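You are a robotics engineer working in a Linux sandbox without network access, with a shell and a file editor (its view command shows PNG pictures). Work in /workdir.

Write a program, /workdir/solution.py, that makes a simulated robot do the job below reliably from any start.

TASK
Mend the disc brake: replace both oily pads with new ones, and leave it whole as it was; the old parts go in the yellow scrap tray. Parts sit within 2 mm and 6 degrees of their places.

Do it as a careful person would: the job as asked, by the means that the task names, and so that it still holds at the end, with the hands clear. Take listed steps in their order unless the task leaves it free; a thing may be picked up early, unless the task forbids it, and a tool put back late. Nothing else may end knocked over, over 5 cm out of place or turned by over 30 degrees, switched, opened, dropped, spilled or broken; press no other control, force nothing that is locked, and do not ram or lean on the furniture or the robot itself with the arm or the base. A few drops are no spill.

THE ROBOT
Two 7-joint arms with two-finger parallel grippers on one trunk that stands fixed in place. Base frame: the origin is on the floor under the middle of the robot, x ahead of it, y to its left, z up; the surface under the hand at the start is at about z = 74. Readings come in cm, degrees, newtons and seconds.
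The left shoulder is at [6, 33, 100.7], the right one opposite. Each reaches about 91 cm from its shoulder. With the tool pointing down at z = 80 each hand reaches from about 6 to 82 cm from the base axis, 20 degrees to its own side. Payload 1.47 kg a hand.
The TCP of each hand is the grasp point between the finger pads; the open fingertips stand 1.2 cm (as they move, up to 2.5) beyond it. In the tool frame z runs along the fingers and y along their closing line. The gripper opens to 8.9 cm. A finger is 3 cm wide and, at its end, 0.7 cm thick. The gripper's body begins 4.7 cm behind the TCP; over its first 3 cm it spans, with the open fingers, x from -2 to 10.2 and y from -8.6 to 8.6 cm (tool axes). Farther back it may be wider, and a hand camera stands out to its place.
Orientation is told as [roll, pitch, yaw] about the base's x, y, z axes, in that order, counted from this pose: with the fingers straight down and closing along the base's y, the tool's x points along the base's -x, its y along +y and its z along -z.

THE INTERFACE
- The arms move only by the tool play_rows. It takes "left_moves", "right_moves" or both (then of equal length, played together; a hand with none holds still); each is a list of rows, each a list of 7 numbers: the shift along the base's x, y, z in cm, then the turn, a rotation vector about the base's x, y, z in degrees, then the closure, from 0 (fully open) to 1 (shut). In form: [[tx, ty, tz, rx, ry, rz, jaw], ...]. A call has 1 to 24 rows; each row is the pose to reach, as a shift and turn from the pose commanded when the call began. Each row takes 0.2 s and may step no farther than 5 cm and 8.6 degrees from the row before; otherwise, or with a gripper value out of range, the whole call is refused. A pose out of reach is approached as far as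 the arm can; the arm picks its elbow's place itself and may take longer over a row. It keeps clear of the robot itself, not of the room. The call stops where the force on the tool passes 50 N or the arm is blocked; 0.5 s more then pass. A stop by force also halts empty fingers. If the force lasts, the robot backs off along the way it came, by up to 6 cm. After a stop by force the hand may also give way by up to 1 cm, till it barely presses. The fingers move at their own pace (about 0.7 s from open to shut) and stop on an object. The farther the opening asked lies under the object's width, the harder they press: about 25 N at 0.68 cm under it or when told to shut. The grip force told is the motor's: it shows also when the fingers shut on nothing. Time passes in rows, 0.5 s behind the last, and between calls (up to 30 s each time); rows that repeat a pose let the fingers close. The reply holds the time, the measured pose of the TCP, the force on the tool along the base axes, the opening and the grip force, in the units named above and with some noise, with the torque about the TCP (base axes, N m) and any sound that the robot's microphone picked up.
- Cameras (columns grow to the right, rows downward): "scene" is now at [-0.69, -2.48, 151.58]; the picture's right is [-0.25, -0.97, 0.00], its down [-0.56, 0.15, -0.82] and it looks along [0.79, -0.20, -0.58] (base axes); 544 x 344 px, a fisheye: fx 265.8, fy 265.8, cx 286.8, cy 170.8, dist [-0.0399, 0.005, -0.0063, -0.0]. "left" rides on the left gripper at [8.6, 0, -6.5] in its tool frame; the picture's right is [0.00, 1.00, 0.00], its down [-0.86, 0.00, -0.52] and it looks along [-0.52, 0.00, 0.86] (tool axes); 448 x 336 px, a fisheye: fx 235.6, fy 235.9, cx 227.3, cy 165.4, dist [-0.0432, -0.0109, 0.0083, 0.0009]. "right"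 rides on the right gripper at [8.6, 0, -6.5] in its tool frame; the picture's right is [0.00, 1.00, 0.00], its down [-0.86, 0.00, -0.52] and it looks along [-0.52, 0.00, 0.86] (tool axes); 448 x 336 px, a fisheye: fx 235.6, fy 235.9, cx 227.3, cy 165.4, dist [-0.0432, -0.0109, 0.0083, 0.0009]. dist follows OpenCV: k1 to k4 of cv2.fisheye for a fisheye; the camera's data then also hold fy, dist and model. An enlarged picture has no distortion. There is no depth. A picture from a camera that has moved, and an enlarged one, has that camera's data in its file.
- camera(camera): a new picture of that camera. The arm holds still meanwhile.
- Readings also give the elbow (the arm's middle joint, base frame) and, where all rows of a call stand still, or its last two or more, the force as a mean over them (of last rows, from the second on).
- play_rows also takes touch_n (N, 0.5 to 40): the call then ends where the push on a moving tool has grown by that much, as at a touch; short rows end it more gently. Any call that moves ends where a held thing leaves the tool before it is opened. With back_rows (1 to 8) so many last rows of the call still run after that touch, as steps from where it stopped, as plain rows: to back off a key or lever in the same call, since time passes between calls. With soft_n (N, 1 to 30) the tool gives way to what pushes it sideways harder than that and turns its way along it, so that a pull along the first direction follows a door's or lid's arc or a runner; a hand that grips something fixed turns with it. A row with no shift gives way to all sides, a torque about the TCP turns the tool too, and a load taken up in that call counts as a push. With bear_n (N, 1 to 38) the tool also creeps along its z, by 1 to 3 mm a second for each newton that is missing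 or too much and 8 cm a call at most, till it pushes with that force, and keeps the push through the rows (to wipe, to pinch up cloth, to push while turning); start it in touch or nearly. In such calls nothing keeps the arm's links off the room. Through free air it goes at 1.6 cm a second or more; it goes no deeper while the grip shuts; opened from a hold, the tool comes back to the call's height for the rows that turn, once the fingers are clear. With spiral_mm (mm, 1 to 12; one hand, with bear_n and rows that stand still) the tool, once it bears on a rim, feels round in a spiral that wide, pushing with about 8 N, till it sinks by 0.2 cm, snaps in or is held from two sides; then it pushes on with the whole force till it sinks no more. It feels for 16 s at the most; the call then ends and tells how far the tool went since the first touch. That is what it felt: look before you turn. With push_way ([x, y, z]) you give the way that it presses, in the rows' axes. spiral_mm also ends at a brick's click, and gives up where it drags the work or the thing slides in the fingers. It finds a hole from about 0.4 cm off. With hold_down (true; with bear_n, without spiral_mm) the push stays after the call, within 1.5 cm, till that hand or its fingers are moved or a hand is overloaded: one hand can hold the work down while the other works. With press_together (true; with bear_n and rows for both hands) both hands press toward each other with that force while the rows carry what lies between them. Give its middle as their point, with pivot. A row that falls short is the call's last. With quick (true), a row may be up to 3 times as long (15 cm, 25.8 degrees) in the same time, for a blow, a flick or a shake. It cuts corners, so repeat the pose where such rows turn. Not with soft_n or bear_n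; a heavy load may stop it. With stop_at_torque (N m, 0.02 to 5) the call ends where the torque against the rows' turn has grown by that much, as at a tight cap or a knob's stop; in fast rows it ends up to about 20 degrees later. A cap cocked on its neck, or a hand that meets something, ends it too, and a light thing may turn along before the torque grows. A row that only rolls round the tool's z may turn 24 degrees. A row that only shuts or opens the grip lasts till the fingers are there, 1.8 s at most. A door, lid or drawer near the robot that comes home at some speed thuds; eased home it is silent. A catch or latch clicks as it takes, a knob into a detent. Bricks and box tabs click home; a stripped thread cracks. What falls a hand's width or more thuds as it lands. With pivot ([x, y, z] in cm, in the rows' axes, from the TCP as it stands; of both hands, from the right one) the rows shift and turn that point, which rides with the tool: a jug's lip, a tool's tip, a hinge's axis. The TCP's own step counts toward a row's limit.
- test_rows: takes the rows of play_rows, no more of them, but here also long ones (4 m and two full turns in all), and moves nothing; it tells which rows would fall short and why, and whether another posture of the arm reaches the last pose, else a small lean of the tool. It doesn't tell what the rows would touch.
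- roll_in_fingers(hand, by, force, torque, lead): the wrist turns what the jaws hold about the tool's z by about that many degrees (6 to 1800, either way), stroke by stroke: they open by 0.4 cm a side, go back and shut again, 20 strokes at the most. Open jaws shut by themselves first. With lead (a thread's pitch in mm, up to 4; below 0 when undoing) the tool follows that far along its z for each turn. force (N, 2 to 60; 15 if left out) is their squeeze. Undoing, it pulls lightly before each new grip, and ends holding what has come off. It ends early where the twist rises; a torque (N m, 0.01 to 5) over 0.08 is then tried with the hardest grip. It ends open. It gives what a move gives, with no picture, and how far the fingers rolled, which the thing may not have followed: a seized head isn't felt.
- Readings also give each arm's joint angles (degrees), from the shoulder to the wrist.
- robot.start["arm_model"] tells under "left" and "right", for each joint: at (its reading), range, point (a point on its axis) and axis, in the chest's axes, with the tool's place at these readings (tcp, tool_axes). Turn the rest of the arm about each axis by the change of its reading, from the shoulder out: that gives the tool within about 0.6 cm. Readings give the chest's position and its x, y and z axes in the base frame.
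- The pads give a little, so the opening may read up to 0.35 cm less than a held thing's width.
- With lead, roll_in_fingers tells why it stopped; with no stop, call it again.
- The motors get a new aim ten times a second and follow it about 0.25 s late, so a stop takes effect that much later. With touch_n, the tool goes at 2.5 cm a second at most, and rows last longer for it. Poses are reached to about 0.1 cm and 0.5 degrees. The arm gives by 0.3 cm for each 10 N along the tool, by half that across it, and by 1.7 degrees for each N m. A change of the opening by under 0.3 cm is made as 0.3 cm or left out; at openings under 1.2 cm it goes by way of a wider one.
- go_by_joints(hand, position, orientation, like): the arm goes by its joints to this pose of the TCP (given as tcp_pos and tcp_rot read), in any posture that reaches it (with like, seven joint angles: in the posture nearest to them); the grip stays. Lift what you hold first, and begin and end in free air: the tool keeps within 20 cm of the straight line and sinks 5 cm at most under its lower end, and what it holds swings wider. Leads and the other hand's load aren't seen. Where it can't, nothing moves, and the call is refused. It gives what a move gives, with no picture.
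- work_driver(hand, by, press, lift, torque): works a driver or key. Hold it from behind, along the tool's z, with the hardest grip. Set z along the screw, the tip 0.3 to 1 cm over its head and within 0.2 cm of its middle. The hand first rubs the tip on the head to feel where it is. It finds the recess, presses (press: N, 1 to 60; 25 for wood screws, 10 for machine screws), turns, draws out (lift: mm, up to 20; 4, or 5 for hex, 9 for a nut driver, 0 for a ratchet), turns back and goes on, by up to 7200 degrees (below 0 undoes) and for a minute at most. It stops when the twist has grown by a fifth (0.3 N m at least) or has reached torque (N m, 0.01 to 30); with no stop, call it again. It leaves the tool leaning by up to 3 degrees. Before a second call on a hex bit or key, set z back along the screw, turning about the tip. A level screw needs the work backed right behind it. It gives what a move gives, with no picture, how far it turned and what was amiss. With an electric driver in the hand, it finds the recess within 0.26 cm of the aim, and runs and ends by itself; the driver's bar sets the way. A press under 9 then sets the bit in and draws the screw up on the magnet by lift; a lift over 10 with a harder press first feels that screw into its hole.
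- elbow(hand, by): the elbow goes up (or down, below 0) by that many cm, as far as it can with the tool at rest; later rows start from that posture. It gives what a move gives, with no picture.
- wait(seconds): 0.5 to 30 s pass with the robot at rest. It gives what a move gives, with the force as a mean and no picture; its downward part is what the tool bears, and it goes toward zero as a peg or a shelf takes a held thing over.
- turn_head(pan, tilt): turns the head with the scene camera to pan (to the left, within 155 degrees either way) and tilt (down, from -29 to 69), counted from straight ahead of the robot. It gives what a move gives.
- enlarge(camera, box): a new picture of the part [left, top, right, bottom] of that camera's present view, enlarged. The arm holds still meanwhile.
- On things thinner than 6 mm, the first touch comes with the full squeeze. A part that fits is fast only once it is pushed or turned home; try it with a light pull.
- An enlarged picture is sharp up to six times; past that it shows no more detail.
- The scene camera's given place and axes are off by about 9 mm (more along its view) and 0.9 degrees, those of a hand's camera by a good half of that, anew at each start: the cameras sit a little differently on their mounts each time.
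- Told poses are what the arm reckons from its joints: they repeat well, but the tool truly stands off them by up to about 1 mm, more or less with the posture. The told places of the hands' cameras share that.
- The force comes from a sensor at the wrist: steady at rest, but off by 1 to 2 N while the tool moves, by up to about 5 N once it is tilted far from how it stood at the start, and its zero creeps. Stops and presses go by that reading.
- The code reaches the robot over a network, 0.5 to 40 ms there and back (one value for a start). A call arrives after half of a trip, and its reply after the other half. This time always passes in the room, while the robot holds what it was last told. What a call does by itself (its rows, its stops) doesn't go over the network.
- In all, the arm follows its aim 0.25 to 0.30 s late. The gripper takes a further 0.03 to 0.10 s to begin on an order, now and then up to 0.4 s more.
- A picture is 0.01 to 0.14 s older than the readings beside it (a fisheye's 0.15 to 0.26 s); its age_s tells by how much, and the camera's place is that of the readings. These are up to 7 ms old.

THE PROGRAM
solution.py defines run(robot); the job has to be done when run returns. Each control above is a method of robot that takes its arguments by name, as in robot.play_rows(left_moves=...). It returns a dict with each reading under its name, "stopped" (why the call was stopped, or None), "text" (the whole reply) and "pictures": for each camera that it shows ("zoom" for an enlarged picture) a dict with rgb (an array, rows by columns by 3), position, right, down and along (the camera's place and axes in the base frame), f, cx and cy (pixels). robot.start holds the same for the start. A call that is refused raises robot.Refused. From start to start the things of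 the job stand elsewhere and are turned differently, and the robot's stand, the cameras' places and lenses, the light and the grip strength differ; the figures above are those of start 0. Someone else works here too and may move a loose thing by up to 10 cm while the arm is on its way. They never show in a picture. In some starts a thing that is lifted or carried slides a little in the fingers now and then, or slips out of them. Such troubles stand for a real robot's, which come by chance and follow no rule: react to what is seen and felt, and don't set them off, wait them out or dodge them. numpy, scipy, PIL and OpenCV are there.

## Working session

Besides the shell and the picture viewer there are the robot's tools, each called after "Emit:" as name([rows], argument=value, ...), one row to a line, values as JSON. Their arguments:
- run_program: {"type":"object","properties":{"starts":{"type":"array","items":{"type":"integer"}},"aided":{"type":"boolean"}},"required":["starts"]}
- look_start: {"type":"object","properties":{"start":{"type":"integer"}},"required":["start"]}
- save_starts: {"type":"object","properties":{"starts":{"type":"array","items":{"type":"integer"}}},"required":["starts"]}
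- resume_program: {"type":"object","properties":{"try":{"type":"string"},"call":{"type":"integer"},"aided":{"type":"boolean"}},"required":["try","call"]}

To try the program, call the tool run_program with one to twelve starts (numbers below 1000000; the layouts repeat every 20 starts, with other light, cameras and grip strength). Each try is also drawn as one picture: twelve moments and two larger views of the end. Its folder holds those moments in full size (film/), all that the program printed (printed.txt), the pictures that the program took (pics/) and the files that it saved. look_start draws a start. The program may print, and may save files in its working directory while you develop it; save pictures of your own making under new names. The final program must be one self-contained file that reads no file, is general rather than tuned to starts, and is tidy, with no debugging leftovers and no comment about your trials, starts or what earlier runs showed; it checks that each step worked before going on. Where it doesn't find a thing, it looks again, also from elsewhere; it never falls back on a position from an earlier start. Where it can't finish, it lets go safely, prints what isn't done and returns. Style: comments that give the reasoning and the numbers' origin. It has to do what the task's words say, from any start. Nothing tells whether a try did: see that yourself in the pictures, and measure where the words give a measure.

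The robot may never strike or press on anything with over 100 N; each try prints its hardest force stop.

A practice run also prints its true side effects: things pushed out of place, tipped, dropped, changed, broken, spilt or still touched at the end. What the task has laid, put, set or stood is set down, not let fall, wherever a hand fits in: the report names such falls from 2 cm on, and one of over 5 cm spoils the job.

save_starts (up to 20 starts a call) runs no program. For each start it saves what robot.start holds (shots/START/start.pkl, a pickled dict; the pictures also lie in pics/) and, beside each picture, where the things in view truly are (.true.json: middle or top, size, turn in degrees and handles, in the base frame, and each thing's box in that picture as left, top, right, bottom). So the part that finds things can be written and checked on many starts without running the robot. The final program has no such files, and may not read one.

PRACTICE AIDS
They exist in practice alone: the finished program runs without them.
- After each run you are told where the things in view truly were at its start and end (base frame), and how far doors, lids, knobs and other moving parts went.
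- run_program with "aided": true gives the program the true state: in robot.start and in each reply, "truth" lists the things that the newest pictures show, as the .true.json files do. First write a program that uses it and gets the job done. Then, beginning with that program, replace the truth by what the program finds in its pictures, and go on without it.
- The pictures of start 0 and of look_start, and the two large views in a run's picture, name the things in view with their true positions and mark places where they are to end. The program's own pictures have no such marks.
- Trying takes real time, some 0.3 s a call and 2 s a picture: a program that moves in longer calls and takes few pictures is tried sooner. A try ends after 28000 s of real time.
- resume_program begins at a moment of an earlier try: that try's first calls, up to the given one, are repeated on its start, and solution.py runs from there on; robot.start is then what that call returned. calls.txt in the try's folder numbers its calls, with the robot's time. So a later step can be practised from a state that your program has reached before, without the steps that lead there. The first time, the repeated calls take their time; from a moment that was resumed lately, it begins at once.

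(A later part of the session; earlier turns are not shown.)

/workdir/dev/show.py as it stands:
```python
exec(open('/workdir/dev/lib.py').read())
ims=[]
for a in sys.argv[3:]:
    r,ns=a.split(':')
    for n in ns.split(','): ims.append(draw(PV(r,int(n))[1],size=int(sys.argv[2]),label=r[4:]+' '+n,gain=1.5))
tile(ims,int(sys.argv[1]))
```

View /workdir/pics/m.png

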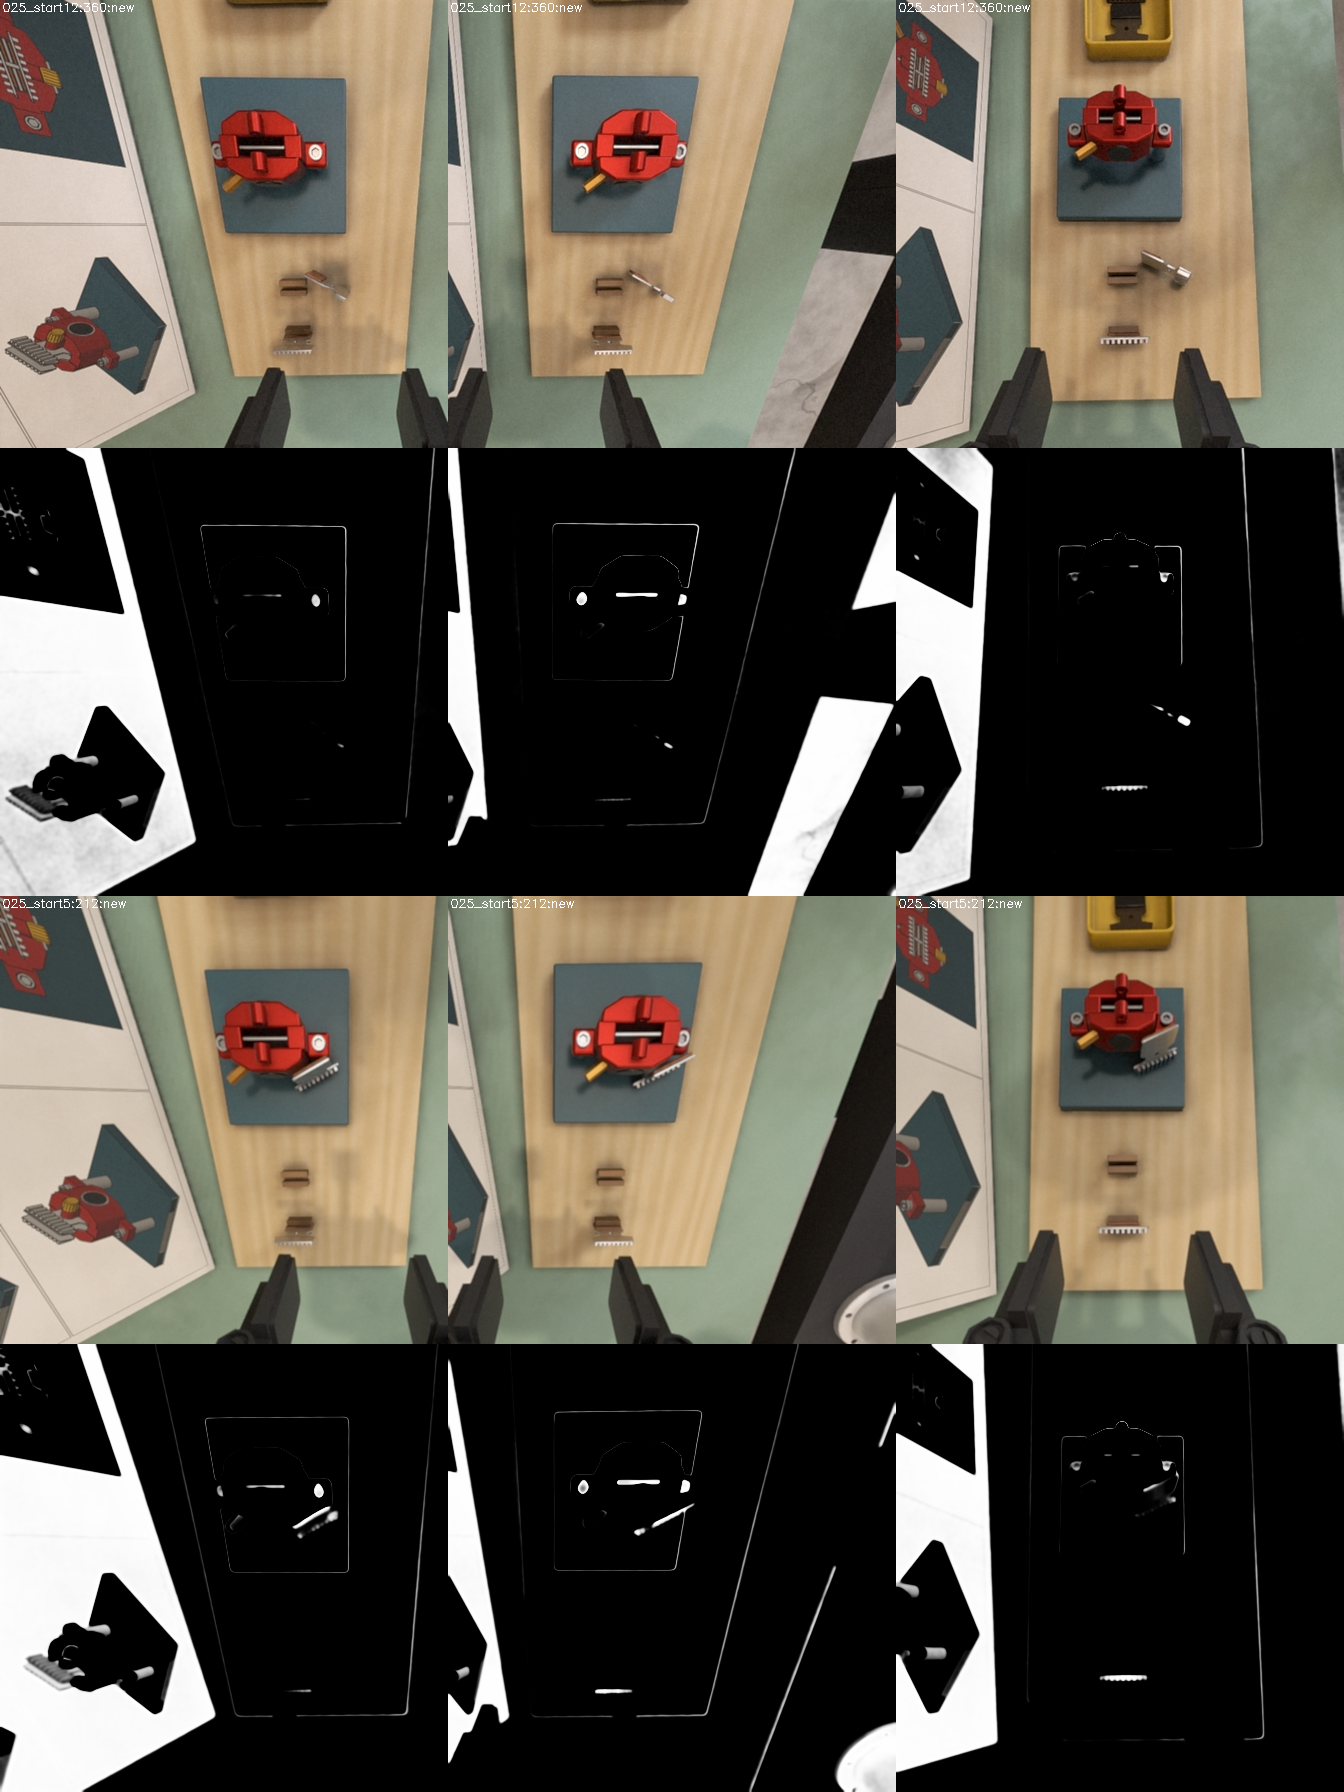

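```bash
cd /workdir; sed -n '/^114/,/^123/p' runs/025_start3/log.txt | grep -vE "stand score|stand err|seat |loose fits" | cut -c1-170; sed -n '/^145/,/^170/p' runs/025_start3/log.txt | grep -vE "stand score|stand err|seat |loose fits" | cut -c1-170| head -20; echo; sed -n '/^118/,/^139/p' runs/025_start0/log.txt | grep -vE "stand score|stand err|seat |loose fits" | cut -c1-170; python3 dev/show.py 4 390 025_start3:110,112,114,138,237,239,241 025_start0:118
```

```text
114 129.4 >> loose oily [-0.69 -9.98  0.15] foot [-0.02  0.8  -0.6 ] fins -0.8 0.69
114 129.4    pad err [-0.04 -0.09 -0.36] rel [ 0.04 -0.01 -0.25] oily pad 54 90.0
114 129.4 >> plan head bite 0.98 swing 53 head [0.   0.   1.73] z [-0.01  0.   -1.  ] x [ 0.  1. -0.]
118 155.1       creep 1.18 [-0.   0.1  0. ] [0. 0. 0.]
119 156.1       creep 1.02 [ 0.04 -0.01  0.  ] [-0.4  0.3  1.7]
120 157.1       creep 1.02 [ 0.07 -0.03  0.  ] [-1.4  1.2  5.1]
120 157.1 >> lowered to 0.62 [-1.2  1.2  5.4]
121 158.0 grip left 0.0 [-1.   1.   5.2]
132 172.2 loose spots [([0.5, -10.5, 0.0], 0.58)]
138 177.3 >> loose oily [ 0.32 -9.94  0.28] foot [-0.02  0.8  -0.6 ] fins -0.8 0.64
138 177.3    pad err [-0.04 -0.04 -0.23] rel [ 0.04  0.01 -0.12] oily pad 54 90.0
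138 177.3 >> plan head bite 0.98 swing -53 head [ 0.   -0.    1.62] z [-0.01  0.   -1.  ] x [-0. -1.  0.]
142 196.9       creep 1.13 [0.02 0.04 0.  ] [0. 0. 0.]
143 197.9       creep 0.92 [ 0.02 -0.04  0.  ] [0.1 0.  0. ]
144 198.9       creep 0.75 [0.02 0.06 0.  ] [0.1 0.  0.3]
145 199.8       creep 0.71 [ 0.07 -0.01  0.  ] [-0.4  0.8  2.8]
145 199.8 >> lowered to 0.31 [-0.4  0.9  2.9]
146 201.6 grip left 4.22 [1.9 0.5 3.6]
150 205.9 scrap tray score 1.00 [0.54 0.92 1.   0.83]
151 205.9 tray [ 49.39 -14.87  76.78] [0. 0.]
153 207.7 held [0.14 0.03 1.99] swing -43 [ 9.99 -0.03  0.57] 0.73
153 207.7    pad err [-0.05 -0.21 -0.51] rel [ 0.03 -0.16 -0.4 ] oily pad 69 91.0
154 209.4       creep 1.20 [-0.02  0.07  0.  ] [0. 0. 0.]
155 210.3       creep 0.96 [0.02 0.02 0.  ] [0.  0.2 0.1]
156 211.3       creep 0.73 [0.   0.02 0.  ] [-0.1  0.1 -0.2]
157 212.3       creep 0.56 [0. 0. 0.] [-0.2  0.1  0. ]
158 213.3       creep 0.34 [ 0.01 -0.01  0.  ] [-0.1  0.1  0. ]
159 214.2       creep 0.18 [ 0.01 -0.04  0.  ] [-0.2  0.1 -0.1]
160 215.2       creep -0.04 [-0.07 -0.03  0.  ] [-0.2  0.2  0.1]
160 215.2 laid from -0.44 -15
167 222.5 scrap tray score 1.00 [0.62 0.83 1.   0.79]
168 222.5 tray [ 49.47 -14.79  76.77] [ 0.  14.4]
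176 231.5 grip left 4.15 [ 0.2 -0.2 -0.1]
180 235.8 scrap tray score 1.00 [0.33 0.21 0.54 0.46]
181 235.8 tray [ 49.13 -14.82  76.77] [ 0.02 14.29]
183 237.9 held [0.04 0.04 0.74] swing -1 [ 0.84  0.58 -0.11] 0.74
183 237.9    pad err [-0.06 -0.05 -0.12] rel [-0.01 -0.06 -0.01] oily pad 45 -92.0
184 239.8       creep 1.31 [-0.01 -0.1   0.  ] [0. 0. 0.]
185 240.7       creep 1.06 [-0.01  0.01  0.  ] [-0.3 -0.1 -0.1]
186 241.7       creep 0.88 [-0.02  0.01  0.  ] [-0.3  0.1  0. ]
187 242.7       creep 0.67 [-0.03 -0.01  0.  ] [-0.3 -0.2  0. ]
188 243.7       creep 0.45 [-0.   -0.01  0.  ] [-0.2  0.   0. ]
189 244.6       creep 0.40 [-0.01 -0.03  0.  ] [-0.5  0.3  2.8]
189 244.6 laid from -0.00 45
196 252.1 scrap tray score 1.00 [0.62 0.83 1.   1.  ]
197 252.1 tray [ 49.47 -14.81  76.77] [14.17 13.99]
202 255.7 == fit the first new pad
205 259.6 spots [[-0.3, 17.4, 0.0], [0.0, 11.4, 0.0]]
207 261.1 standing [0.66, 0.55, 0.53, 0.5, 0.54, 0.48, 0.46, 0.36]
207 261.1 new pad [-0.21 11.16  1.8 ] 0.92
207 261.1    pad err [-0.08 -0.15 -0.11] rel [-0.01 -0.1   0.01] new silver pad 1 90.0
210 265.8 grip left 4.15 [0.1 0.1 0.1]
212 267.4 held [-0.02  0.02  0.67] swing -1 [-1.28 -0.37  0.25] 0.90
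212 267.4    pad err [-0.07 -0.03 -0.06] rel [-0.    0.02  0.06] new silver pad 2 90.0
216 270.5 held [-0.05  0.04  0.7 ] swing -1 [ 0.02 -0.08  0.08] 0.90
216 270.5    pad err [-0.09 -0.03 -0.14] rel [-0.01  0.04 -0.05] new silver pad 0 89.0
218 272.2 held [-0.02  0.02  0.68] swing -1 [-0.02  0.04 -0.  ] 0.88
218 272.2    pad err [ 0.01 -0.02 -0.14] rel [ 0.1   0.05 -0.05] new silver pad 0 89.0
218 272.2 >> INJECT new
219 273.6    ! play_rows  ['heard: thud']
220 275.1 >> dropped new [ 0.01 -0.26 12.42]
235 286.6 loose spots [([-8.5, 3.0, -1.0], 0.58), ([14.5, 8.5, 0.0], 0.41), ([13.5, 18.5, 0.0], 0.41), ([16.0, -2.0, -1.0], 0.34), ([15.5, -7.5, 0.0], 0.31), ([16.0, -10.
241 292.4 >> loose new [-8.27  2.36 -0.32] foot [-0.21  0.98  0.01] fins 1.0 0.83
241 292.4    pad err [-0.1  -0.06 -0.09] rel [-0.04 -0.    0.  ] new silver pad 90 11.0
241 292.4 Traceback (most recent call last):
  File "solution.py", line 1343, in run
    steps[0][1]()
    ~~~~~~~~~~~^^
  File "solution.py", line 1303, in fit_new_pad
    if not (attempt and self.take_loose_pad("new") or self.take_standing_pad() or self.take_loose_pad("new")):
                        ~~~~~~~~~~~~~~~~~~~^^^^^^^
  File "solution.py", line 1168, in take_loose_pad
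    raise Trouble(f"no grasp is open to the {kind} pad that lies at {pad.at.round(1)}")
<run_path>.Trouble: no grasp is open to the new pad that lies at [42.4  3.8 75.5]

243 304.1 end; cpu 40
145 199.8       creep 0.71 [ 0.07 -0.01  0.  ] [-0.4  0.8  2.8]
145 199.8 >> lowered to 0.31 [-0.4  0.9  2.9]
146 201.6 grip left 4.22 [1.9 0.5 3.6]
150 205.9 scrap tray score 1.00 [0.54 0.92 1.   0.83]
151 205.9 tray [ 49.39 -14.87  76.78] [0. 0.]
153 207.7 held [0.14 0.03 1.99] swing -43 [ 9.99 -0.03  0.57] 0.73
153 207.7    pad err [-0.05 -0.21 -0.51] rel [ 0.03 -0.16 -0.4 ] oily pad 69 91.0
154 209.4       creep 1.20 [-0.02  0.07  0.  ] [0. 0. 0.]
155 210.3       creep 0.96 [0.02 0.02 0.  ] [0.  0.2 0.1]
156 211.3       creep 0.73 [0.   0.02 0.  ] [-0.1  0.1 -0.2]
157 212.3       creep 0.56 [0. 0. 0.] [-0.2  0.1  0. ]
158 213.3       creep 0.34 [ 0.01 -0.01  0.  ] [-0.1  0.1  0. ]
159 214.2       creep 0.18 [ 0.01 -0.04  0.  ] [-0.2  0.1 -0.1]
160 215.2       creep -0.04 [-0.07 -0.03  0.  ] [-0.2  0.2  0.1]
160 215.2 laid from -0.44 -15
167 222.5 scrap tray score 1.00 [0.62 0.83 1.   0.79]
168 222.5 tray [ 49.47 -14.79  76.77] [ 0.  14.4]
176 231.5 grip left 4.15 [ 0.2 -0.2 -0.1]
180 235.8 scrap tray score 1.00 [0.33 0.21 0.54 0.46]
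181 235.8 tray [ 49.13 -14.82  76.77] [ 0.02 14.29]

118 128.9 >> loose oily [ -1.19 -12.3    0.54] foot [ 0.02 -0.91 -0.4 ] fins 0.9 0.78
118 128.9    pad err [ 0.08 -0.03  0.08] rel [-0.04 -0.01  0.06] oily pad 66 90.0
118 128.9 >> plan head bite 0.80 swing -66 head [ 0.   -0.    1.71] z [ 0.01  0.   -1.  ] x [-0.01  1.    0.  ]
122 154.6       creep 1.19 [0.   0.04 0.  ] [0. 0. 0.]
123 155.5       creep 0.95 [0.01 0.04 0.  ] [-0.1 -0.4 -0.1]
124 156.4       creep 0.79 [0.03 0.03 0.  ] [ 0.  -0.2 -0.2]
125 157.4       creep 0.76 [ 0.07 -0.07  0.  ] [-0.7  1.2  2.8]
125 157.4 >> lowered to 0.36 [-0.5  1.2  2.9]
126 158.3 grip left 0.0 [-0.5  1.1  2.8]
137 171.7 loose spots [([-2.0, -20.5, -1.0], 0.52), ([-2.0, -17.5, 1.0], 0.49), ([0.0, -2.5, 4.0], 0.15)]
143 177.0 >> loose oily [ -2.23 -19.02  -0.58] foot [ 0.1  -0.99  0.1 ] fins 1.0 0.79
143 177.0    pad err [-0.08  0.07 -0.14] rel [-0.17  0.12 -0.16] oily pad 95 -85.0
149 190.3 >> loose oily [-0.33 -0.38  2.99] foot [0.11 0.17 0.98] fins 0.2 0.41
149 190.3    pad err [-0.24 -1.   -2.93] rel [-0.34 -0.95 -2.95] oily pad 0 -91.0
155 204.1 >> loose oily [ 0.29 -0.55  3.11] foot [-0.09  0.35  0.93] fins -0.3 0.36
155 204.1    pad err [ 0.39 -1.04 -2.85] rel [ 0.3  -0.99 -2.87] oily pad 0 -91.0
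161 217.9 loose spots [([-2.0, -20.5, -1.0], 0.57), ([3.5, 3.0, 3.0], 0.19), ([0.0, 0.5, 7.0], 0.19), ([7.0, 5.0, -1.0], 0.17)]
167 222.8 >> loose oily [1.59 0.81 4.66] foot [-0.03 -0.02 -1.  ] fins 0.0 0.36
167 222.8    pad err [ 1.71  0.17 -1.26] rel [ 1.61  0.22 -1.28] oily pad 0 -91.0
173 235.9 >> loose oily [1.37 1.25 4.47] foot [-0.05 -0.71  0.7 ] fins -0.7 0.36
173 235.9    pad err [ 1.48  0.64 -1.51] rel [ 1.39  0.69 -1.53] oily pad 0 -91.0
179 249.4 >> loose oily [-0.31  0.49  5.49] foot [-0.01  0.01  1.  ] fins -0.0 0.61
179 249.4    pad err [-0.21  0.01 -0.44] rel [-0.3   0.06 -0.47] oily pad 0 -91.0
179 249.4 Traceback (most recent call last):
  File "solution.py", line 1343, in run
    steps[0][1]()
    ~~~~~~~~~~~^^
  File "solution.py", line 1254, in scrap_old_pads
    if not (astray and self.take_loose_pad("oily")) and not self.take_seated_pad():
                       ~~~~~~~~~~~~~~~~~~~^^^^^^^^
  File "solution.py", line 1168, in take_loose_pad
    raise Trouble(f"no grasp is open to the {kind} pad that lies at {pad.at.round(1)}")
<run_path>.Trouble: no grasp is open to the oily pad that lies at [45.4  2.2 81. ]

181 260.8 end; cpu 72
```

View /workdir/pics/m.png

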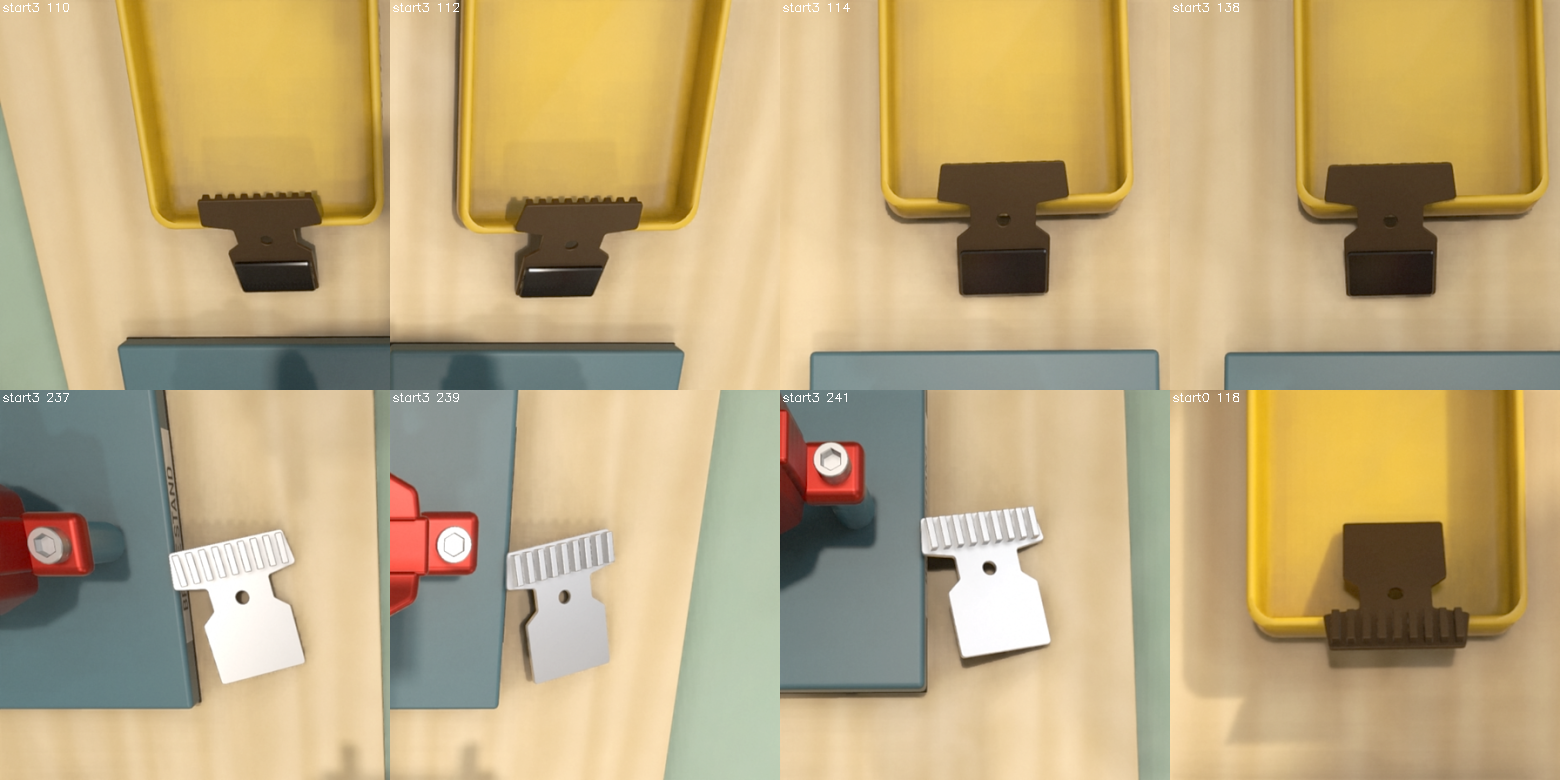

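```bash
cd /workdir; ls; ls src dev; wc -l src/*; cat src/a_geom.py src/c_view.py src/d_plate.py
```

```text
dev
pics
runs
shots
solution.py
src
start0
dev:
base.py
build.py
cal.py
d_plate_old.py
drops.py
e1.py
e2.py
e3.py
e4.py
e5.py
e6.py
e7.py
e8.py
e9.py
e_pad_old.py
ik.py
ik2.py
inject.py
k1.py
lib.py
loose0.pkl
loose1.pkl
mont.py
mounts.pkl
pads.pkl
sh.py
show.py
solution_v1.py
sum.py
t1.py
t2.py
t3.py
v1.py
v10.py
v11.py
v12.py
v13.py
v14.py
v15.py
v16.py
v17.py
v18.py
v19.py
v2.py
v3.py
v4.py
v5.py
v6.py
v7.py
v8.py
v9.py
w.py
wrap.py
x1.py
x2.py
x3.py

src:
a_geom.py
c_view.py
d_plate.py
e_pad.py
f_pin.py
g_spots.py
h_loose.py
m_arm.py
n_grasp.py
p_job.py
   58 src/a_geom.py
  127 src/c_view.py
   99 src/d_plate.py
   85 src/e_pad.py
   42 src/f_pin.py
   31 src/g_spots.py
   44 src/h_loose.py
  167 src/m_arm.py
   45 src/n_grasp.py
  632 src/p_job.py
 1330 total
import functools

import cv2
import numpy as np
from scipy.ndimage import map_coordinates, maximum_filter
from scipy.optimize import least_squares
from scipy.spatial.transform import Rotation

X, Y, Z = np.eye(3)


def turn(axis, degrees=1.0):
    """Rotation matrix (or a stack of them) for the rotation vector axis * degrees."""
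    return Rotation.from_rotvec(np.multiply.outer(degrees, axis), degrees=True).as_matrix()


def rotvec(axes):
    return Rotation.from_matrix(axes).as_rotvec(degrees=True)


def unit(v):
    return v / np.maximum(np.linalg.norm(v, axis=-1, keepdims=True), 1e-9)


def grid(*ranges):
    """Every combination of the given values, one per row."""
    return np.stack(np.meshgrid(*ranges, indexing="ij"), -1).reshape(-1, len(ranges)).astype(float)


def span(half, step):
    n = round(half / step)
    return np.arange(-n, n + 1) * step


class Pose:
    """A frame: its origin and its axes (as columns), told in the parent frame."""

    def __init__(self, at=(0, 0, 0), axes=np.eye(3)):
        self.at, self.axes = np.array(at, float), np.array(axes, float)

    def __call__(self, points):
        return np.asarray(points, float) @ self.axes.T + self.at

    def __mul__(self, other):
        return Pose(self(other.at), self.axes @ other.axes)

    def inverse(self):
        return Pose(-self.axes.T @ self.at, self.axes.T)

    def local(self, points):
        return (np.asarray(points, float) - self.at) @ self.axes

    def shifted(self, by):
        return Pose(self.at + by, self.axes)

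    def nudged(self, six):
        """Shifted by six[:3] and turned by the rotation vector six[3:], both in its own axes."""
        return self * Pose(six[:3], turn(six[3:]))
FAINT_EDGE = 0.02       # change of log brightness per pixel; about three times the grain


class View:
    """An enlarged (hence undistorted) picture and where it was taken from."""

    def __init__(self, picture, mount=np.zeros(6)):
        self.rgb = picture["rgb"].astype(np.float32)
        self.size = np.array(self.rgb.shape[1::-1])
        self.focal = picture["f"]
        self.centre = np.array([picture["cx"], picture["cy"]])
        u, _, vt = np.linalg.svd(np.column_stack([picture[k] for k in ("right", "down", "along")]))
        self.told = Pose(picture["position"], u @ vt)
        self.camera = self.told.nudged(mount)
        self.focus = 1.0                 # or a picture of weights, to count only the edges of some parts
        self._layers = {}

    def pixels(self, points, camera=None):
        p = (camera or self.camera).local(points)
        return self.centre + self.focal * p[..., :2] / np.maximum(p[..., 2:], 1.0)

    def inside(self, pixels, margin=2):
        return ((pixels >= margin) & (pixels < self.size - 1 - margin)).all(-1)

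    def scale(self, point):
        """Pixels per cm at that point."""
        return self.focal / np.linalg.norm(point - self.camera.at)

    def layer(self, name, blur=1.0):
        """One colour measure of the picture, as rows x columns x channels.

        They are logarithms or ratios, so that a shadow or a dim start does not weaken an edge;
        the 12 grey levels added keep the grain of the darkest parts from blowing up."""
        key = name, round(blur, 1)
        if key not in self._layers:
            r, g, b = np.log(cv2.GaussianBlur(self.rgb, (0, 0), max(blur, 0.6)) + 12).transpose(2, 0, 1)
            self._layers[key] = np.dstack({
                "warm": [r - b],                              # wood is warm, the plate and steel are not
                "red": [r - g],
                "bright": [(r + g + b) / 3],
                "blue": [b - g],                              # far below zero on the tray and the pin's head
                "wood": [np.exp(r) / 100 - 0.6 * np.exp(b) / 100],   # bright and warm
                "tint": [(r + g + b) / 15, r - b, r - g],     # for edges of shiny steel, with highlights near them
                "any": [(r + g + b) / 3, r - b, r - g],       # for an edge of unknown colours
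            }[name])
        return self._layers[key]

    def pick(self, image, points):
        """The image's values where the points show (nearest pixel); NaN outside the picture."""
        px = np.rint(self.pixels(points)).astype(np.int32)
        values = image[np.clip(px[..., 1], 0, self.size[1] - 1), np.clip(px[..., 0], 0, self.size[0] - 1)]
        values[~self.inside(px, 0)] = np.nan
        return values

    def read(self, name, points, blur=1.0):
        return self.pick(self.layer(name, blur)[..., 0], points)

    def edge_maps(self, slack):
        """For eight directions: how clearly an edge runs that way within slack pixels (-1 to 1)."""
        key = "edges", int(round(slack))
        if key not in self._layers:
            layer = self.layer("any", 1.0 + 0.15 * key[1])
            dy, dx = np.gradient(layer, axis=(0, 1))
            across = [np.tanh(np.linalg.norm(dy * np.cos(a) - dx * np.sin(a), axis=-1) / FAINT_EDGE) for a in np.arange(8) * np.pi / 8]
            maps = np.array([self.focus * across[k] * (across[k] - across[k - 4]) for k in range(8)], np.float32)
            near = cv2.getStructuringElement(cv2.MORPH_ELLIPSE, (key[1] // 2 * 2 + 1,) * 2)
            maps = [cv2.GaussianBlur(cv2.dilate(m, near), (0, 0), 0.5 + key[1] / 3) for m in maps]
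            self._layers[key] = np.pad(maps, ((0, 0), (1, 1), (1, 1)))
        return self._layers[key]

    def edge_score(self, points, along, shifts, slack):
        """For each shift of the model: the mean evidence for its edges, to within slack cm."""
        maps = self.edge_maps(slack * self.scale(points.mean(0) + shifts.mean(0)))
        middle = points + shifts.mean(0)
        run = self.pixels(middle + 0.02 * along) - self.pixels(middle)
        way = np.rint(np.arctan2(run[:, 1], run[:, 0]) * 8 / np.pi).astype(int) % 8
        p = self.camera.local(points).astype(np.float32) + (shifts @ self.camera.axes).astype(np.float32)[:, None]
        column, row = (np.clip(p[..., k] * np.float32(self.focal) / np.maximum(p[..., 2], 1) + np.float32(self.centre[k] + 1.5),
                               0, self.size[k] + 1).astype(np.int32) for k in (0, 1))
        return maps[way, row, column].mean(1)

    def find_edges(self, name, pixels, normals, reach, signed):
        """Along each normal, the offset (within +-reach pixels) and the strength of the best edge."""
        steps = span(reach + 1, 0.5)
        along = normals[:, ::-1] * [1, -1]
        line = (pixels[:, None, None] + steps[:, None, None] * normals[:, None, None]
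                + np.array([-1.5, 0, 1.5])[:, None] * along[:, None, None])
        layer = self.layer(name)
        profile = np.stack([map_coordinates(layer[..., c], [line[..., 1], line[..., 0]], order=1, mode="nearest").mean(2)
                            for c in range(layer.shape[2])], -1)
        slope = np.gradient(profile, 0.5, axis=1)
        slope = slope[..., 0] if signed else np.linalg.norm(slope, axis=-1)
        # of two edges of like strength the nearer one is the more likely
        k = np.clip((slope * (1 - 0.5 * (steps / (reach + 1)) ** 2)).argmax(1), 1, len(steps) - 2)
        a, b, c = (slope[np.arange(len(k)), k + d] for d in (-1, 0, 1))
        peak = np.clip(0.25 * (a - c) / np.minimum(a - 2 * b + c, -1e-9), -0.5, 0.5)
        return steps[k] + peak, b


def fit_edges(views, model, guess, spread, layer, reaches, faint, signed=False, start=None):
    """Moves a model's edges onto the pictures' edges.

    model(x, i) gives the camera pose, points and outward directions across the edges for view i;
    spread is how far each number may plausibly be from its guess; reaches (cm) narrow round by round.
    Returns the numbers and, per view, which points have an edge within a pixel of them."""
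    x = np.array(guess if start is None else start, float)
    for reach in reaches:
        marks = []
        for i, view in enumerate(views):
            camera, points, along, out = model(x, i)
            px = view.pixels(points, camera)
            normal = unit(view.pixels(points + 0.02 * along, camera) - px)[:, ::-1] * [1, -1]
            if signed:
                normal *= np.sign(((view.pixels(points + 0.02 * out, camera) - px) * normal).sum(1))[:, None]
            reach_px = max(2.0, reach * view.scale(points.mean(0)))
            offset, strength = view.find_edges(layer, px, normal, reach_px, signed)
            weight = view.inside(px, 4) * np.clip(strength / faint - 0.5, 0, 1)
            marks.append((px + offset[:, None] * normal, normal, weight, max(0.5, reach_px / 5)))

        def misses(x):
            return [((view.pixels(*model(x, i)[1::-1]) - m[0]) * m[1]).sum(1) for i, (view, m) in enumerate(zip(views, marks))]

        for _ in range(3):      # reweighted least squares with Cauchy weights
            weights = [m[2] / np.hypot(m[3], miss) for m, miss in zip(marks, misses(x))]
            x = least_squares(lambda x: np.concatenate([w * miss for w, miss in zip(weights, misses(x))] + [(x - guess) / spread]),
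                              x, x_scale=spread, max_nfev=3).x
    return x, [(m[2] > 0.3) & (abs(miss) < 1.2) for m, miss in zip(marks, misses(x))]
def upright(x, y, z, yaw):
    return Pose([x, y, z], turn(Z, yaw))


class Slab:
    """A level rectangle that stands out from the wooden board; its frame lies in the middle of its top."""

    def __init__(self, name, half_x, half_y, corner, wall, coarse, fine, sharp):
        self.name, self.wall, self.coarse, self.fine, self.sharp = name, wall, coarse, fine, sharp
        self.half = np.array([half_x, half_y])
        rows = []
        for out, half, length in ((X, half_x, half_y), (-X, half_x, half_y), (Y, half_y, half_x), (-Y, half_y, half_x)):
            along = np.cross(Z, out)
            rows += [(half * out + s * along, along, out) for s in np.linspace(corner - length, length - corner, 24)]
        self.points, self.along, self.out = (np.array(column) for column in zip(*rows))

    def walls_shown(self, eye):
        return ((eye - self.points) * self.out).sum(1) > 0.3

    def clean_edges(self, pose, eye):
        """The upper edges whose wall is hidden: a wall in view mirrors the wood and blurs the outline."""
        keep = ~self.walls_shown(pose.local(eye))
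        return self.points[keep], self.along[keep], self.out[keep]

    def search(self, view, near, reach, twist):
        """The pose within reach cm and twist degrees of near at which the outline has the most contrast."""
        outline = (self.points - np.outer(self.walls_shown(near.local(view.camera.at)), self.wall * Z))[::2]
        shifts = grid(span(reach, 0.4), span(reach, 0.4), [0])[:, None]
        best = -1, near
        for yaw in span(twist, 3):
            pose = near * upright(0, 0, 0, yaw)
            outer, inner = (view.read(self.coarse, pose(outline + side * self.out[::2]) + shifts, 0.15 * view.scale(near.at))
                            for side in (0.45, -0.45))
            score = np.nan_to_num(np.clip((outer - inner) / 0.3, -0.5, 1)).mean(1)
            if score.max() > best[0]:
                best = score.max(), pose.shifted(shifts[score.argmax(), 0])
        return best

    def fit(self, view, near, reach=1.2, twist=6):
        """The exact pose at near's height, or None where the picture does not bear it out."""
        score, pose = self.search(view, near, reach, twist)
        points, along, out = self.clean_edges(pose, view.camera.at)

        def model(x, _):
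            p = pose * upright(*x)
            return view.camera, p(points), along @ p.axes.T, out @ p.axes.T

        reaches = (0.4, 0.2, 0.08) if self.sharp else (0.7, 0.6)      # a rounded rim shows 0.15 cm wider or narrower with the light
        x, (hits,) = fit_edges([view], model, np.zeros(4), np.array([1, 1, 0.02, 5]), self.fine, reaches, 0.03, True)
        note(self.name, 'score %.2f' % score, hits.reshape(-1, 24).mean(1).round(2))  #dev
        return pose * upright(*x) if score > 0.6 and (hits.mean() > 0.55 or not self.sharp) else None


PLATE = Slab("brake stand", 6.0, 6.0, corner=0.6, wall=1.0, coarse="warm", fine="wood", sharp=True)
TRAY = Slab("scrap tray", 4.15, 5.4, corner=1.2, wall=2.0, coarse="blue", fine="blue", sharp=False)


def calibrate(views, near):
    """The plate's pose and the camera's offset on its mount, from several views of the plate."""
    rough = [PLATE.search(view, near, 3.2, 6)[1] for view in views]
    outlines = [PLATE.clean_edges(pose, view.told.at) for view, pose in zip(views, rough)]

    def model(x, i):
        # x: the plate (4), the mount (6), and per view how far the arm stood off its told place (3)
        plate = near * upright(*x[:4])
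        points, along, out = outlines[i]
        camera = views[i].told.nudged(x[4:10]).shifted(x[10 + 3 * i:13 + 3 * i])
        return camera, plate(points), along @ plate.axes.T, out @ plate.axes.T

    def off_rough(x):
        return np.concatenate([(view.pixels(*model(x, i)[1::-1]) - view.pixels(rough[i](outlines[i][0]), view.told))[::12].ravel() / 8
                               for i, view in enumerate(views)] + [x / spread])

    spread = np.r_[3, 3, 2, 10, [0.6] * 6, [0.05] * 3 * len(views)]
    x = least_squares(off_rough, np.zeros(len(spread)), loss="soft_l1", x_scale=spread).x
    x, hits = fit_edges(views, model, np.zeros(len(spread)), spread, "wood", (0.7, 0.3, 0.12, 0.08), 0.03, True, start=x)
    return near * upright(*x[:4]), x[4:10], np.concatenate(hits).mean()


def ring(radius):
    return turn(Z, np.arange(0, 360, 15)) @ (radius * X)


def likeliest_stand(view, height):
    """The best place for a red thing on a cool plate amid warm wood, and how clear it is.

    The leaflet shows red brakes on plates too, but amid paper."""
    cells = grid(np.arange(20, 85), np.arange(-55, 56), [height])
    blur = 0.5 * view.scale(cells.mean(0))
    inner, outer = (np.median(np.nan_to_num(view.read("warm", cells[:, None] + ring(r), blur)), 1) for r in (5.2, 8.6))
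    red = np.nan_to_num(view.read("red", cells + 4 * Z, blur))
    score = np.minimum(outer - inner, red)
    return cells[score.argmax()], score.max()


def likeliest_tray(view, stand):
    cells = stand(grid(span(35, 1), span(35, 1), [0]))
    yellow = np.nan_to_num(-view.read("blue", cells, 2 * view.scale(stand.at)))
    return cells[yellow.argmax()]
```

```bash
cd /workdir; cat src/e_pad.py src/f_pin.py src/g_spots.py
```

```text
# A pad's own frame: origin in the pin hole, X across, Y towards the fins, Z up to the head.
# The sizes are read off enlarged pictures; the outline is (half width, height) from foot to top.
PAD_OUTLINE = np.array([(1.585, -2.845), (1.585, -0.655), (1.09, -0.255), (1.09, 0.56), (2.045, 0.735), (2.01, 1.955)])
PAD_FOOT, PAD_TOP, PAD_WIDTH = -2.845, 1.955, 4.2
PAD_MIDDLE, PAD_HEAD = -0.45 * Z, 1.35 * Z
PAD_FACE, PAD_HOLE = 0.075, 0.24                 # half the sheet's thickness; the hole's radius
LINING = np.array([(-1.5, -0.275, -2.8), (1.5, -PAD_FACE, -1.13)])      # opposite corners
FIN, FIN_PITCH = np.array([(-0.11, PAD_FACE, 0.825), (0.11, 0.42, 1.84)]), 0.45


def dots(corners, counts):
    """Evenly spread points on a chain of straight edges, each with its edge's direction."""
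    corners = np.array(corners, float)
    return [(a + (b - a) * (k + 0.5) / n, unit(b - a))
            for a, b, n in zip(corners, corners[1:], np.broadcast_to(counts, len(corners) - 1)) for k in range(n)]


def pad_edges():
    marks = []
    for y in (-PAD_FACE, PAD_FACE):
        for side in (-1, 1):
            outline = [(0, y, PAD_FOOT), *((side * x, y, z) for x, z in PAD_OUTLINE), (0, y, PAD_TOP)]
            marks += dots(outline, (8, 12, 5, 5, 5, 4, 8))
        marks += [(spin @ (PAD_HOLE, y, 0), spin @ Z) for spin in turn(Y, np.arange(0, 360, 30))]
    (x0, y0, z0), (x1, y1, z1) = LINING
    marks += dots([(x0, y0, z0), (x1, y0, z0), (x1, y0, z1), (x0, y0, z1), (x0, y0, z0)], (12, 6, 12, 6))
    marks += dots([(x0, y1, z1), (x1, y1, z1)], 12)
    for middle in np.arange(-4, 5) * FIN_PITCH:
        (x0, y0, z0), (x1, y1, z1) = FIN + middle * X
        marks += dots([(x0, y0, z1), (x0, y1, z1), (x0, y1, z0), (x1, y1, z0), (x1, y1, z1), (x1, y0, z1), (x0, y0, z1)], (2, 2, 1, 2, 2, 1))
        marks += dots([(x0, y1, z1), (x1, y1, z1)], 1)
    return tuple(np.array(column) for column in zip(*marks))


PAD_POINTS, PAD_ALONG = pad_edges()


def in_box(points, corners):
    return ((points > corners[0]) & (points < corners[1])).all(-1)


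def in_pad(points):
    x, y, z = np.moveaxis(points, -1, 0)
    sheet = (abs(y) < PAD_FACE) & (abs(x) < np.interp(z, *PAD_OUTLINE.T[::-1], 0, 0)) & (np.hypot(x, z) > PAD_HOLE)
    nearest_fin = np.clip(np.rint(x / FIN_PITCH), -4, 4) * FIN_PITCH
    return sheet | in_box(points, LINING) | in_box(points - nearest_fin[..., None] * X, FIN)


@functools.cache
def pad_shows_from(eye):
    rays = unit(np.array(eye) - PAD_POINTS)[:, None] * np.geomspace(0.02, 2.5, 30)[:, None]
    return ~in_pad(PAD_POINTS[:, None] + rays).any(1)


def pad_shows(view, pose, above):
    """Which of the pad's edge points are not hidden by itself, and lie above that height of it."""
    eye = np.rint(14 * unit(pose.local(view.camera.at)))
    return pad_shows_from(tuple(eye)) & (PAD_POINTS[:, 2] > above)


def search_pad(views, poses, shifts, slack, above=-9, every=1):
    """Scores each pose at each shift; gives (score, pose at its best shift), the best first."""
    found = []
    for pose in poses:
        score = 0
        for view in views:
            shows = np.flatnonzero(pad_shows(view, pose.shifted(shifts.mean(0)), above))[::every]
            score = score + view.edge_score(pose(PAD_POINTS[shows]), PAD_ALONG[shows] @ pose.axes.T, shifts, slack) / len(views)
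        found.append((score.max(), pose.shifted(shifts[score.argmax()])))
    return sorted(found, key=lambda f: -f[0])


def fit_pad(views, pose, spread, above=-9):
    """The pad's exact pose, and the share of its edge points that the pictures bear out."""
    shows = [pad_shows(view, pose, above) for view in views]

    def model(x, i):
        # x: the pad (6) and, with several views, how far the arm stood off its told place in each (3)
        p = pose.nudged(x[:6])
        camera = views[i].camera.shifted(x[6 + 3 * i:9 + 3 * i] if len(views) > 1 else 0)
        return camera, p(PAD_POINTS[shows[i]]), PAD_ALONG[shows[i]] @ p.axes.T, None

    spread = np.r_[spread, [0.04] * 3 * len(views) * (len(views) > 1)]
    x, hits = fit_edges(views, model, np.zeros(len(spread)), spread, "any", (0.08, 0.06, 0.04, 0.04), FAINT_EDGE)
    return pose.nudged(x[:6]), np.concatenate(hits).mean()
# The pin's own frame: origin in the middle of its head, Y along the shaft. (y, radius) of its profile:
PIN_PROFILE = np.array([(0.565, 0.15), (3.77, 0.15), (4.135, 0.05)])
HEAD_HALF, HEAD_RADIUS, PIN_TIP = 0.565, 0.5, 4.135
PIN_HEIGHT, PIN_HOME = 6.38, -2.185          # in the stand's frame: the holes' axis, and the head when home


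def pin_edges(pose, eye):
    """The outline of the shaft and the cone as seen from eye."""
    across = unit(np.cross(Y, pose.local(eye)))
    marks = [mark for side in (-1, 1) for mark in dots([y * Y + side * r * across for y, r in PIN_PROFILE], (30, 8))]
    marks += dots([PIN_TIP * Y - 0.05 * across, PIN_TIP * Y + 0.05 * across], 3)
    points, along = (np.array(column) for column in zip(*marks))
    return pose(points), along @ pose.axes.T


def find_pin(views, near, pivot):
    """The held pin's pose from two cameras. It may have shifted, or swung about the jaws' axis, pivot."""
    shifts = grid(span(0.4, 0.05), span(0.4, 0.1), span(0.4, 0.05)) @ near.axes.T
    best = -1, near
    for swing in span(16, 2):
        pose = Pose(near.at, turn(pivot, swing) @ near.axes)
        score = sum(view.edge_score(*pin_edges(pose, view.camera.at), shifts, 0.04) for view in views)
        if score.max() > best[0]:
            best = score.max(), pose.shifted(shifts[score.argmax()])

    def model(x, i):
        return views[i].camera, *pin_edges(best[1].nudged(x), views[i].camera.at), None

    x, hits = fit_edges(views, model, np.zeros(6), np.array([0.2, 0.2, 0.2, 3, 0.01, 3]), "tint", (0.12, 0.08, 0.05, 0.04), FAINT_EDGE)
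    note('pin score %.2f' % (best[0] / len(views)), [round(float(h.mean()), 2) for h in hits])  #dev
    return best[1].nudged(x), min(h.mean() for h in hits)


def find_head(view, stand):
    """Where along the holes' axis the pin's gold head is, and how clearly it is gold."""
    ys = np.arange(-5.2, -1, 0.02)
    facing = unit((stand.local(view.camera.at) - PIN_HEIGHT * Z) * [1, 0, 1])
    skin = (turn(Y, span(40, 10)) @ facing) * HEAD_RADIUS + PIN_HEIGHT * Z
    gold = np.clip(-np.nan_to_num(view.read("blue", stand(ys[:, None, None] * Y + skin))).mean(1) - 0.4, 0, 0.5) / 0.5
    off = abs(ys[:, None] - ys)
    fits = ((off < HEAD_HALF) - 1.0 * (off > HEAD_HALF) * (off < 1.5 * HEAD_HALF)) @ gold * 0.02 / (2 * HEAD_HALF)
    return ys[fits.argmax()], fits.max()
BOARD = -1.05           # the board's top in the stand's frame


def find_spots(view, centre, reach):
    """Places of pad-sized things: patches that differ in colour from the surface around them."""
    cell = 0.2
    count = len(span(reach, cell))
    points = centre.at + grid(span(reach, cell), span(reach, cell), [0])
    odd = 0
    for name, weight in (("warm", 1.0), ("red", 1.5), ("bright", 0.4)):      # shadows change brightness alone
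        plan = view.read(name, points, 0.1 * view.scale(centre.at)).reshape(count, count)
        levels = np.clip(128 + 60 * np.nan_to_num(plan - np.nanmedian(plan)), 0, 255).astype(np.uint8)
        odd = odd + np.nan_to_num(weight * (levels / 60 - cv2.medianBlur(levels, 41) / 60) + 0 * plan) ** 2
    odd = cv2.GaussianBlur(np.clip(np.sqrt(odd) / 0.2 - 0.6, 0, 1), (0, 0), 1.2 / cell)
    peaks = (odd == cv2.dilate(odd, np.ones((15, 15)))) & (odd > 0.15)
    global ODD; ODD = odd  #dev
    return [points[k] for k in sorted(np.flatnonzero(peaks), key=lambda k: -odd.flat[k])]


def find_standing_pad(view, spot, stand):
    """A pad that stands on its foot on the board within 2 cm of the spot, and how well it fits."""
    at = np.r_[spot[:2], stand.at[2] + BOARD - PAD_FOOT]
    poses = [Pose(at, stand.axes @ turn(Z, yaw)) for yaw in range(0, 360, 10)]
    found = search_pad([view], poses, grid(span(2, 0.2), span(2, 0.2), [0]), 0.15)
    fits = []
    for _, rough in found[:4]:
        poses = [rough * upright(0, 0, 0, yaw) for yaw in span(6, 3)]
        score, pose = search_pad([view], poses, grid(span(0.55, 0.06), span(0.3, 0.06), [0]) @ rough.axes.T, 0.06)[0]
        fits.append((score, pose))
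    note('standing', [round(float(f[0]), 2) for f in found[:4] + fits])  #dev
    return fit_pad([view], max(fits, key=lambda f: f[0])[1], [0.2, 0.2, 0.04, 2, 1, 3])
```

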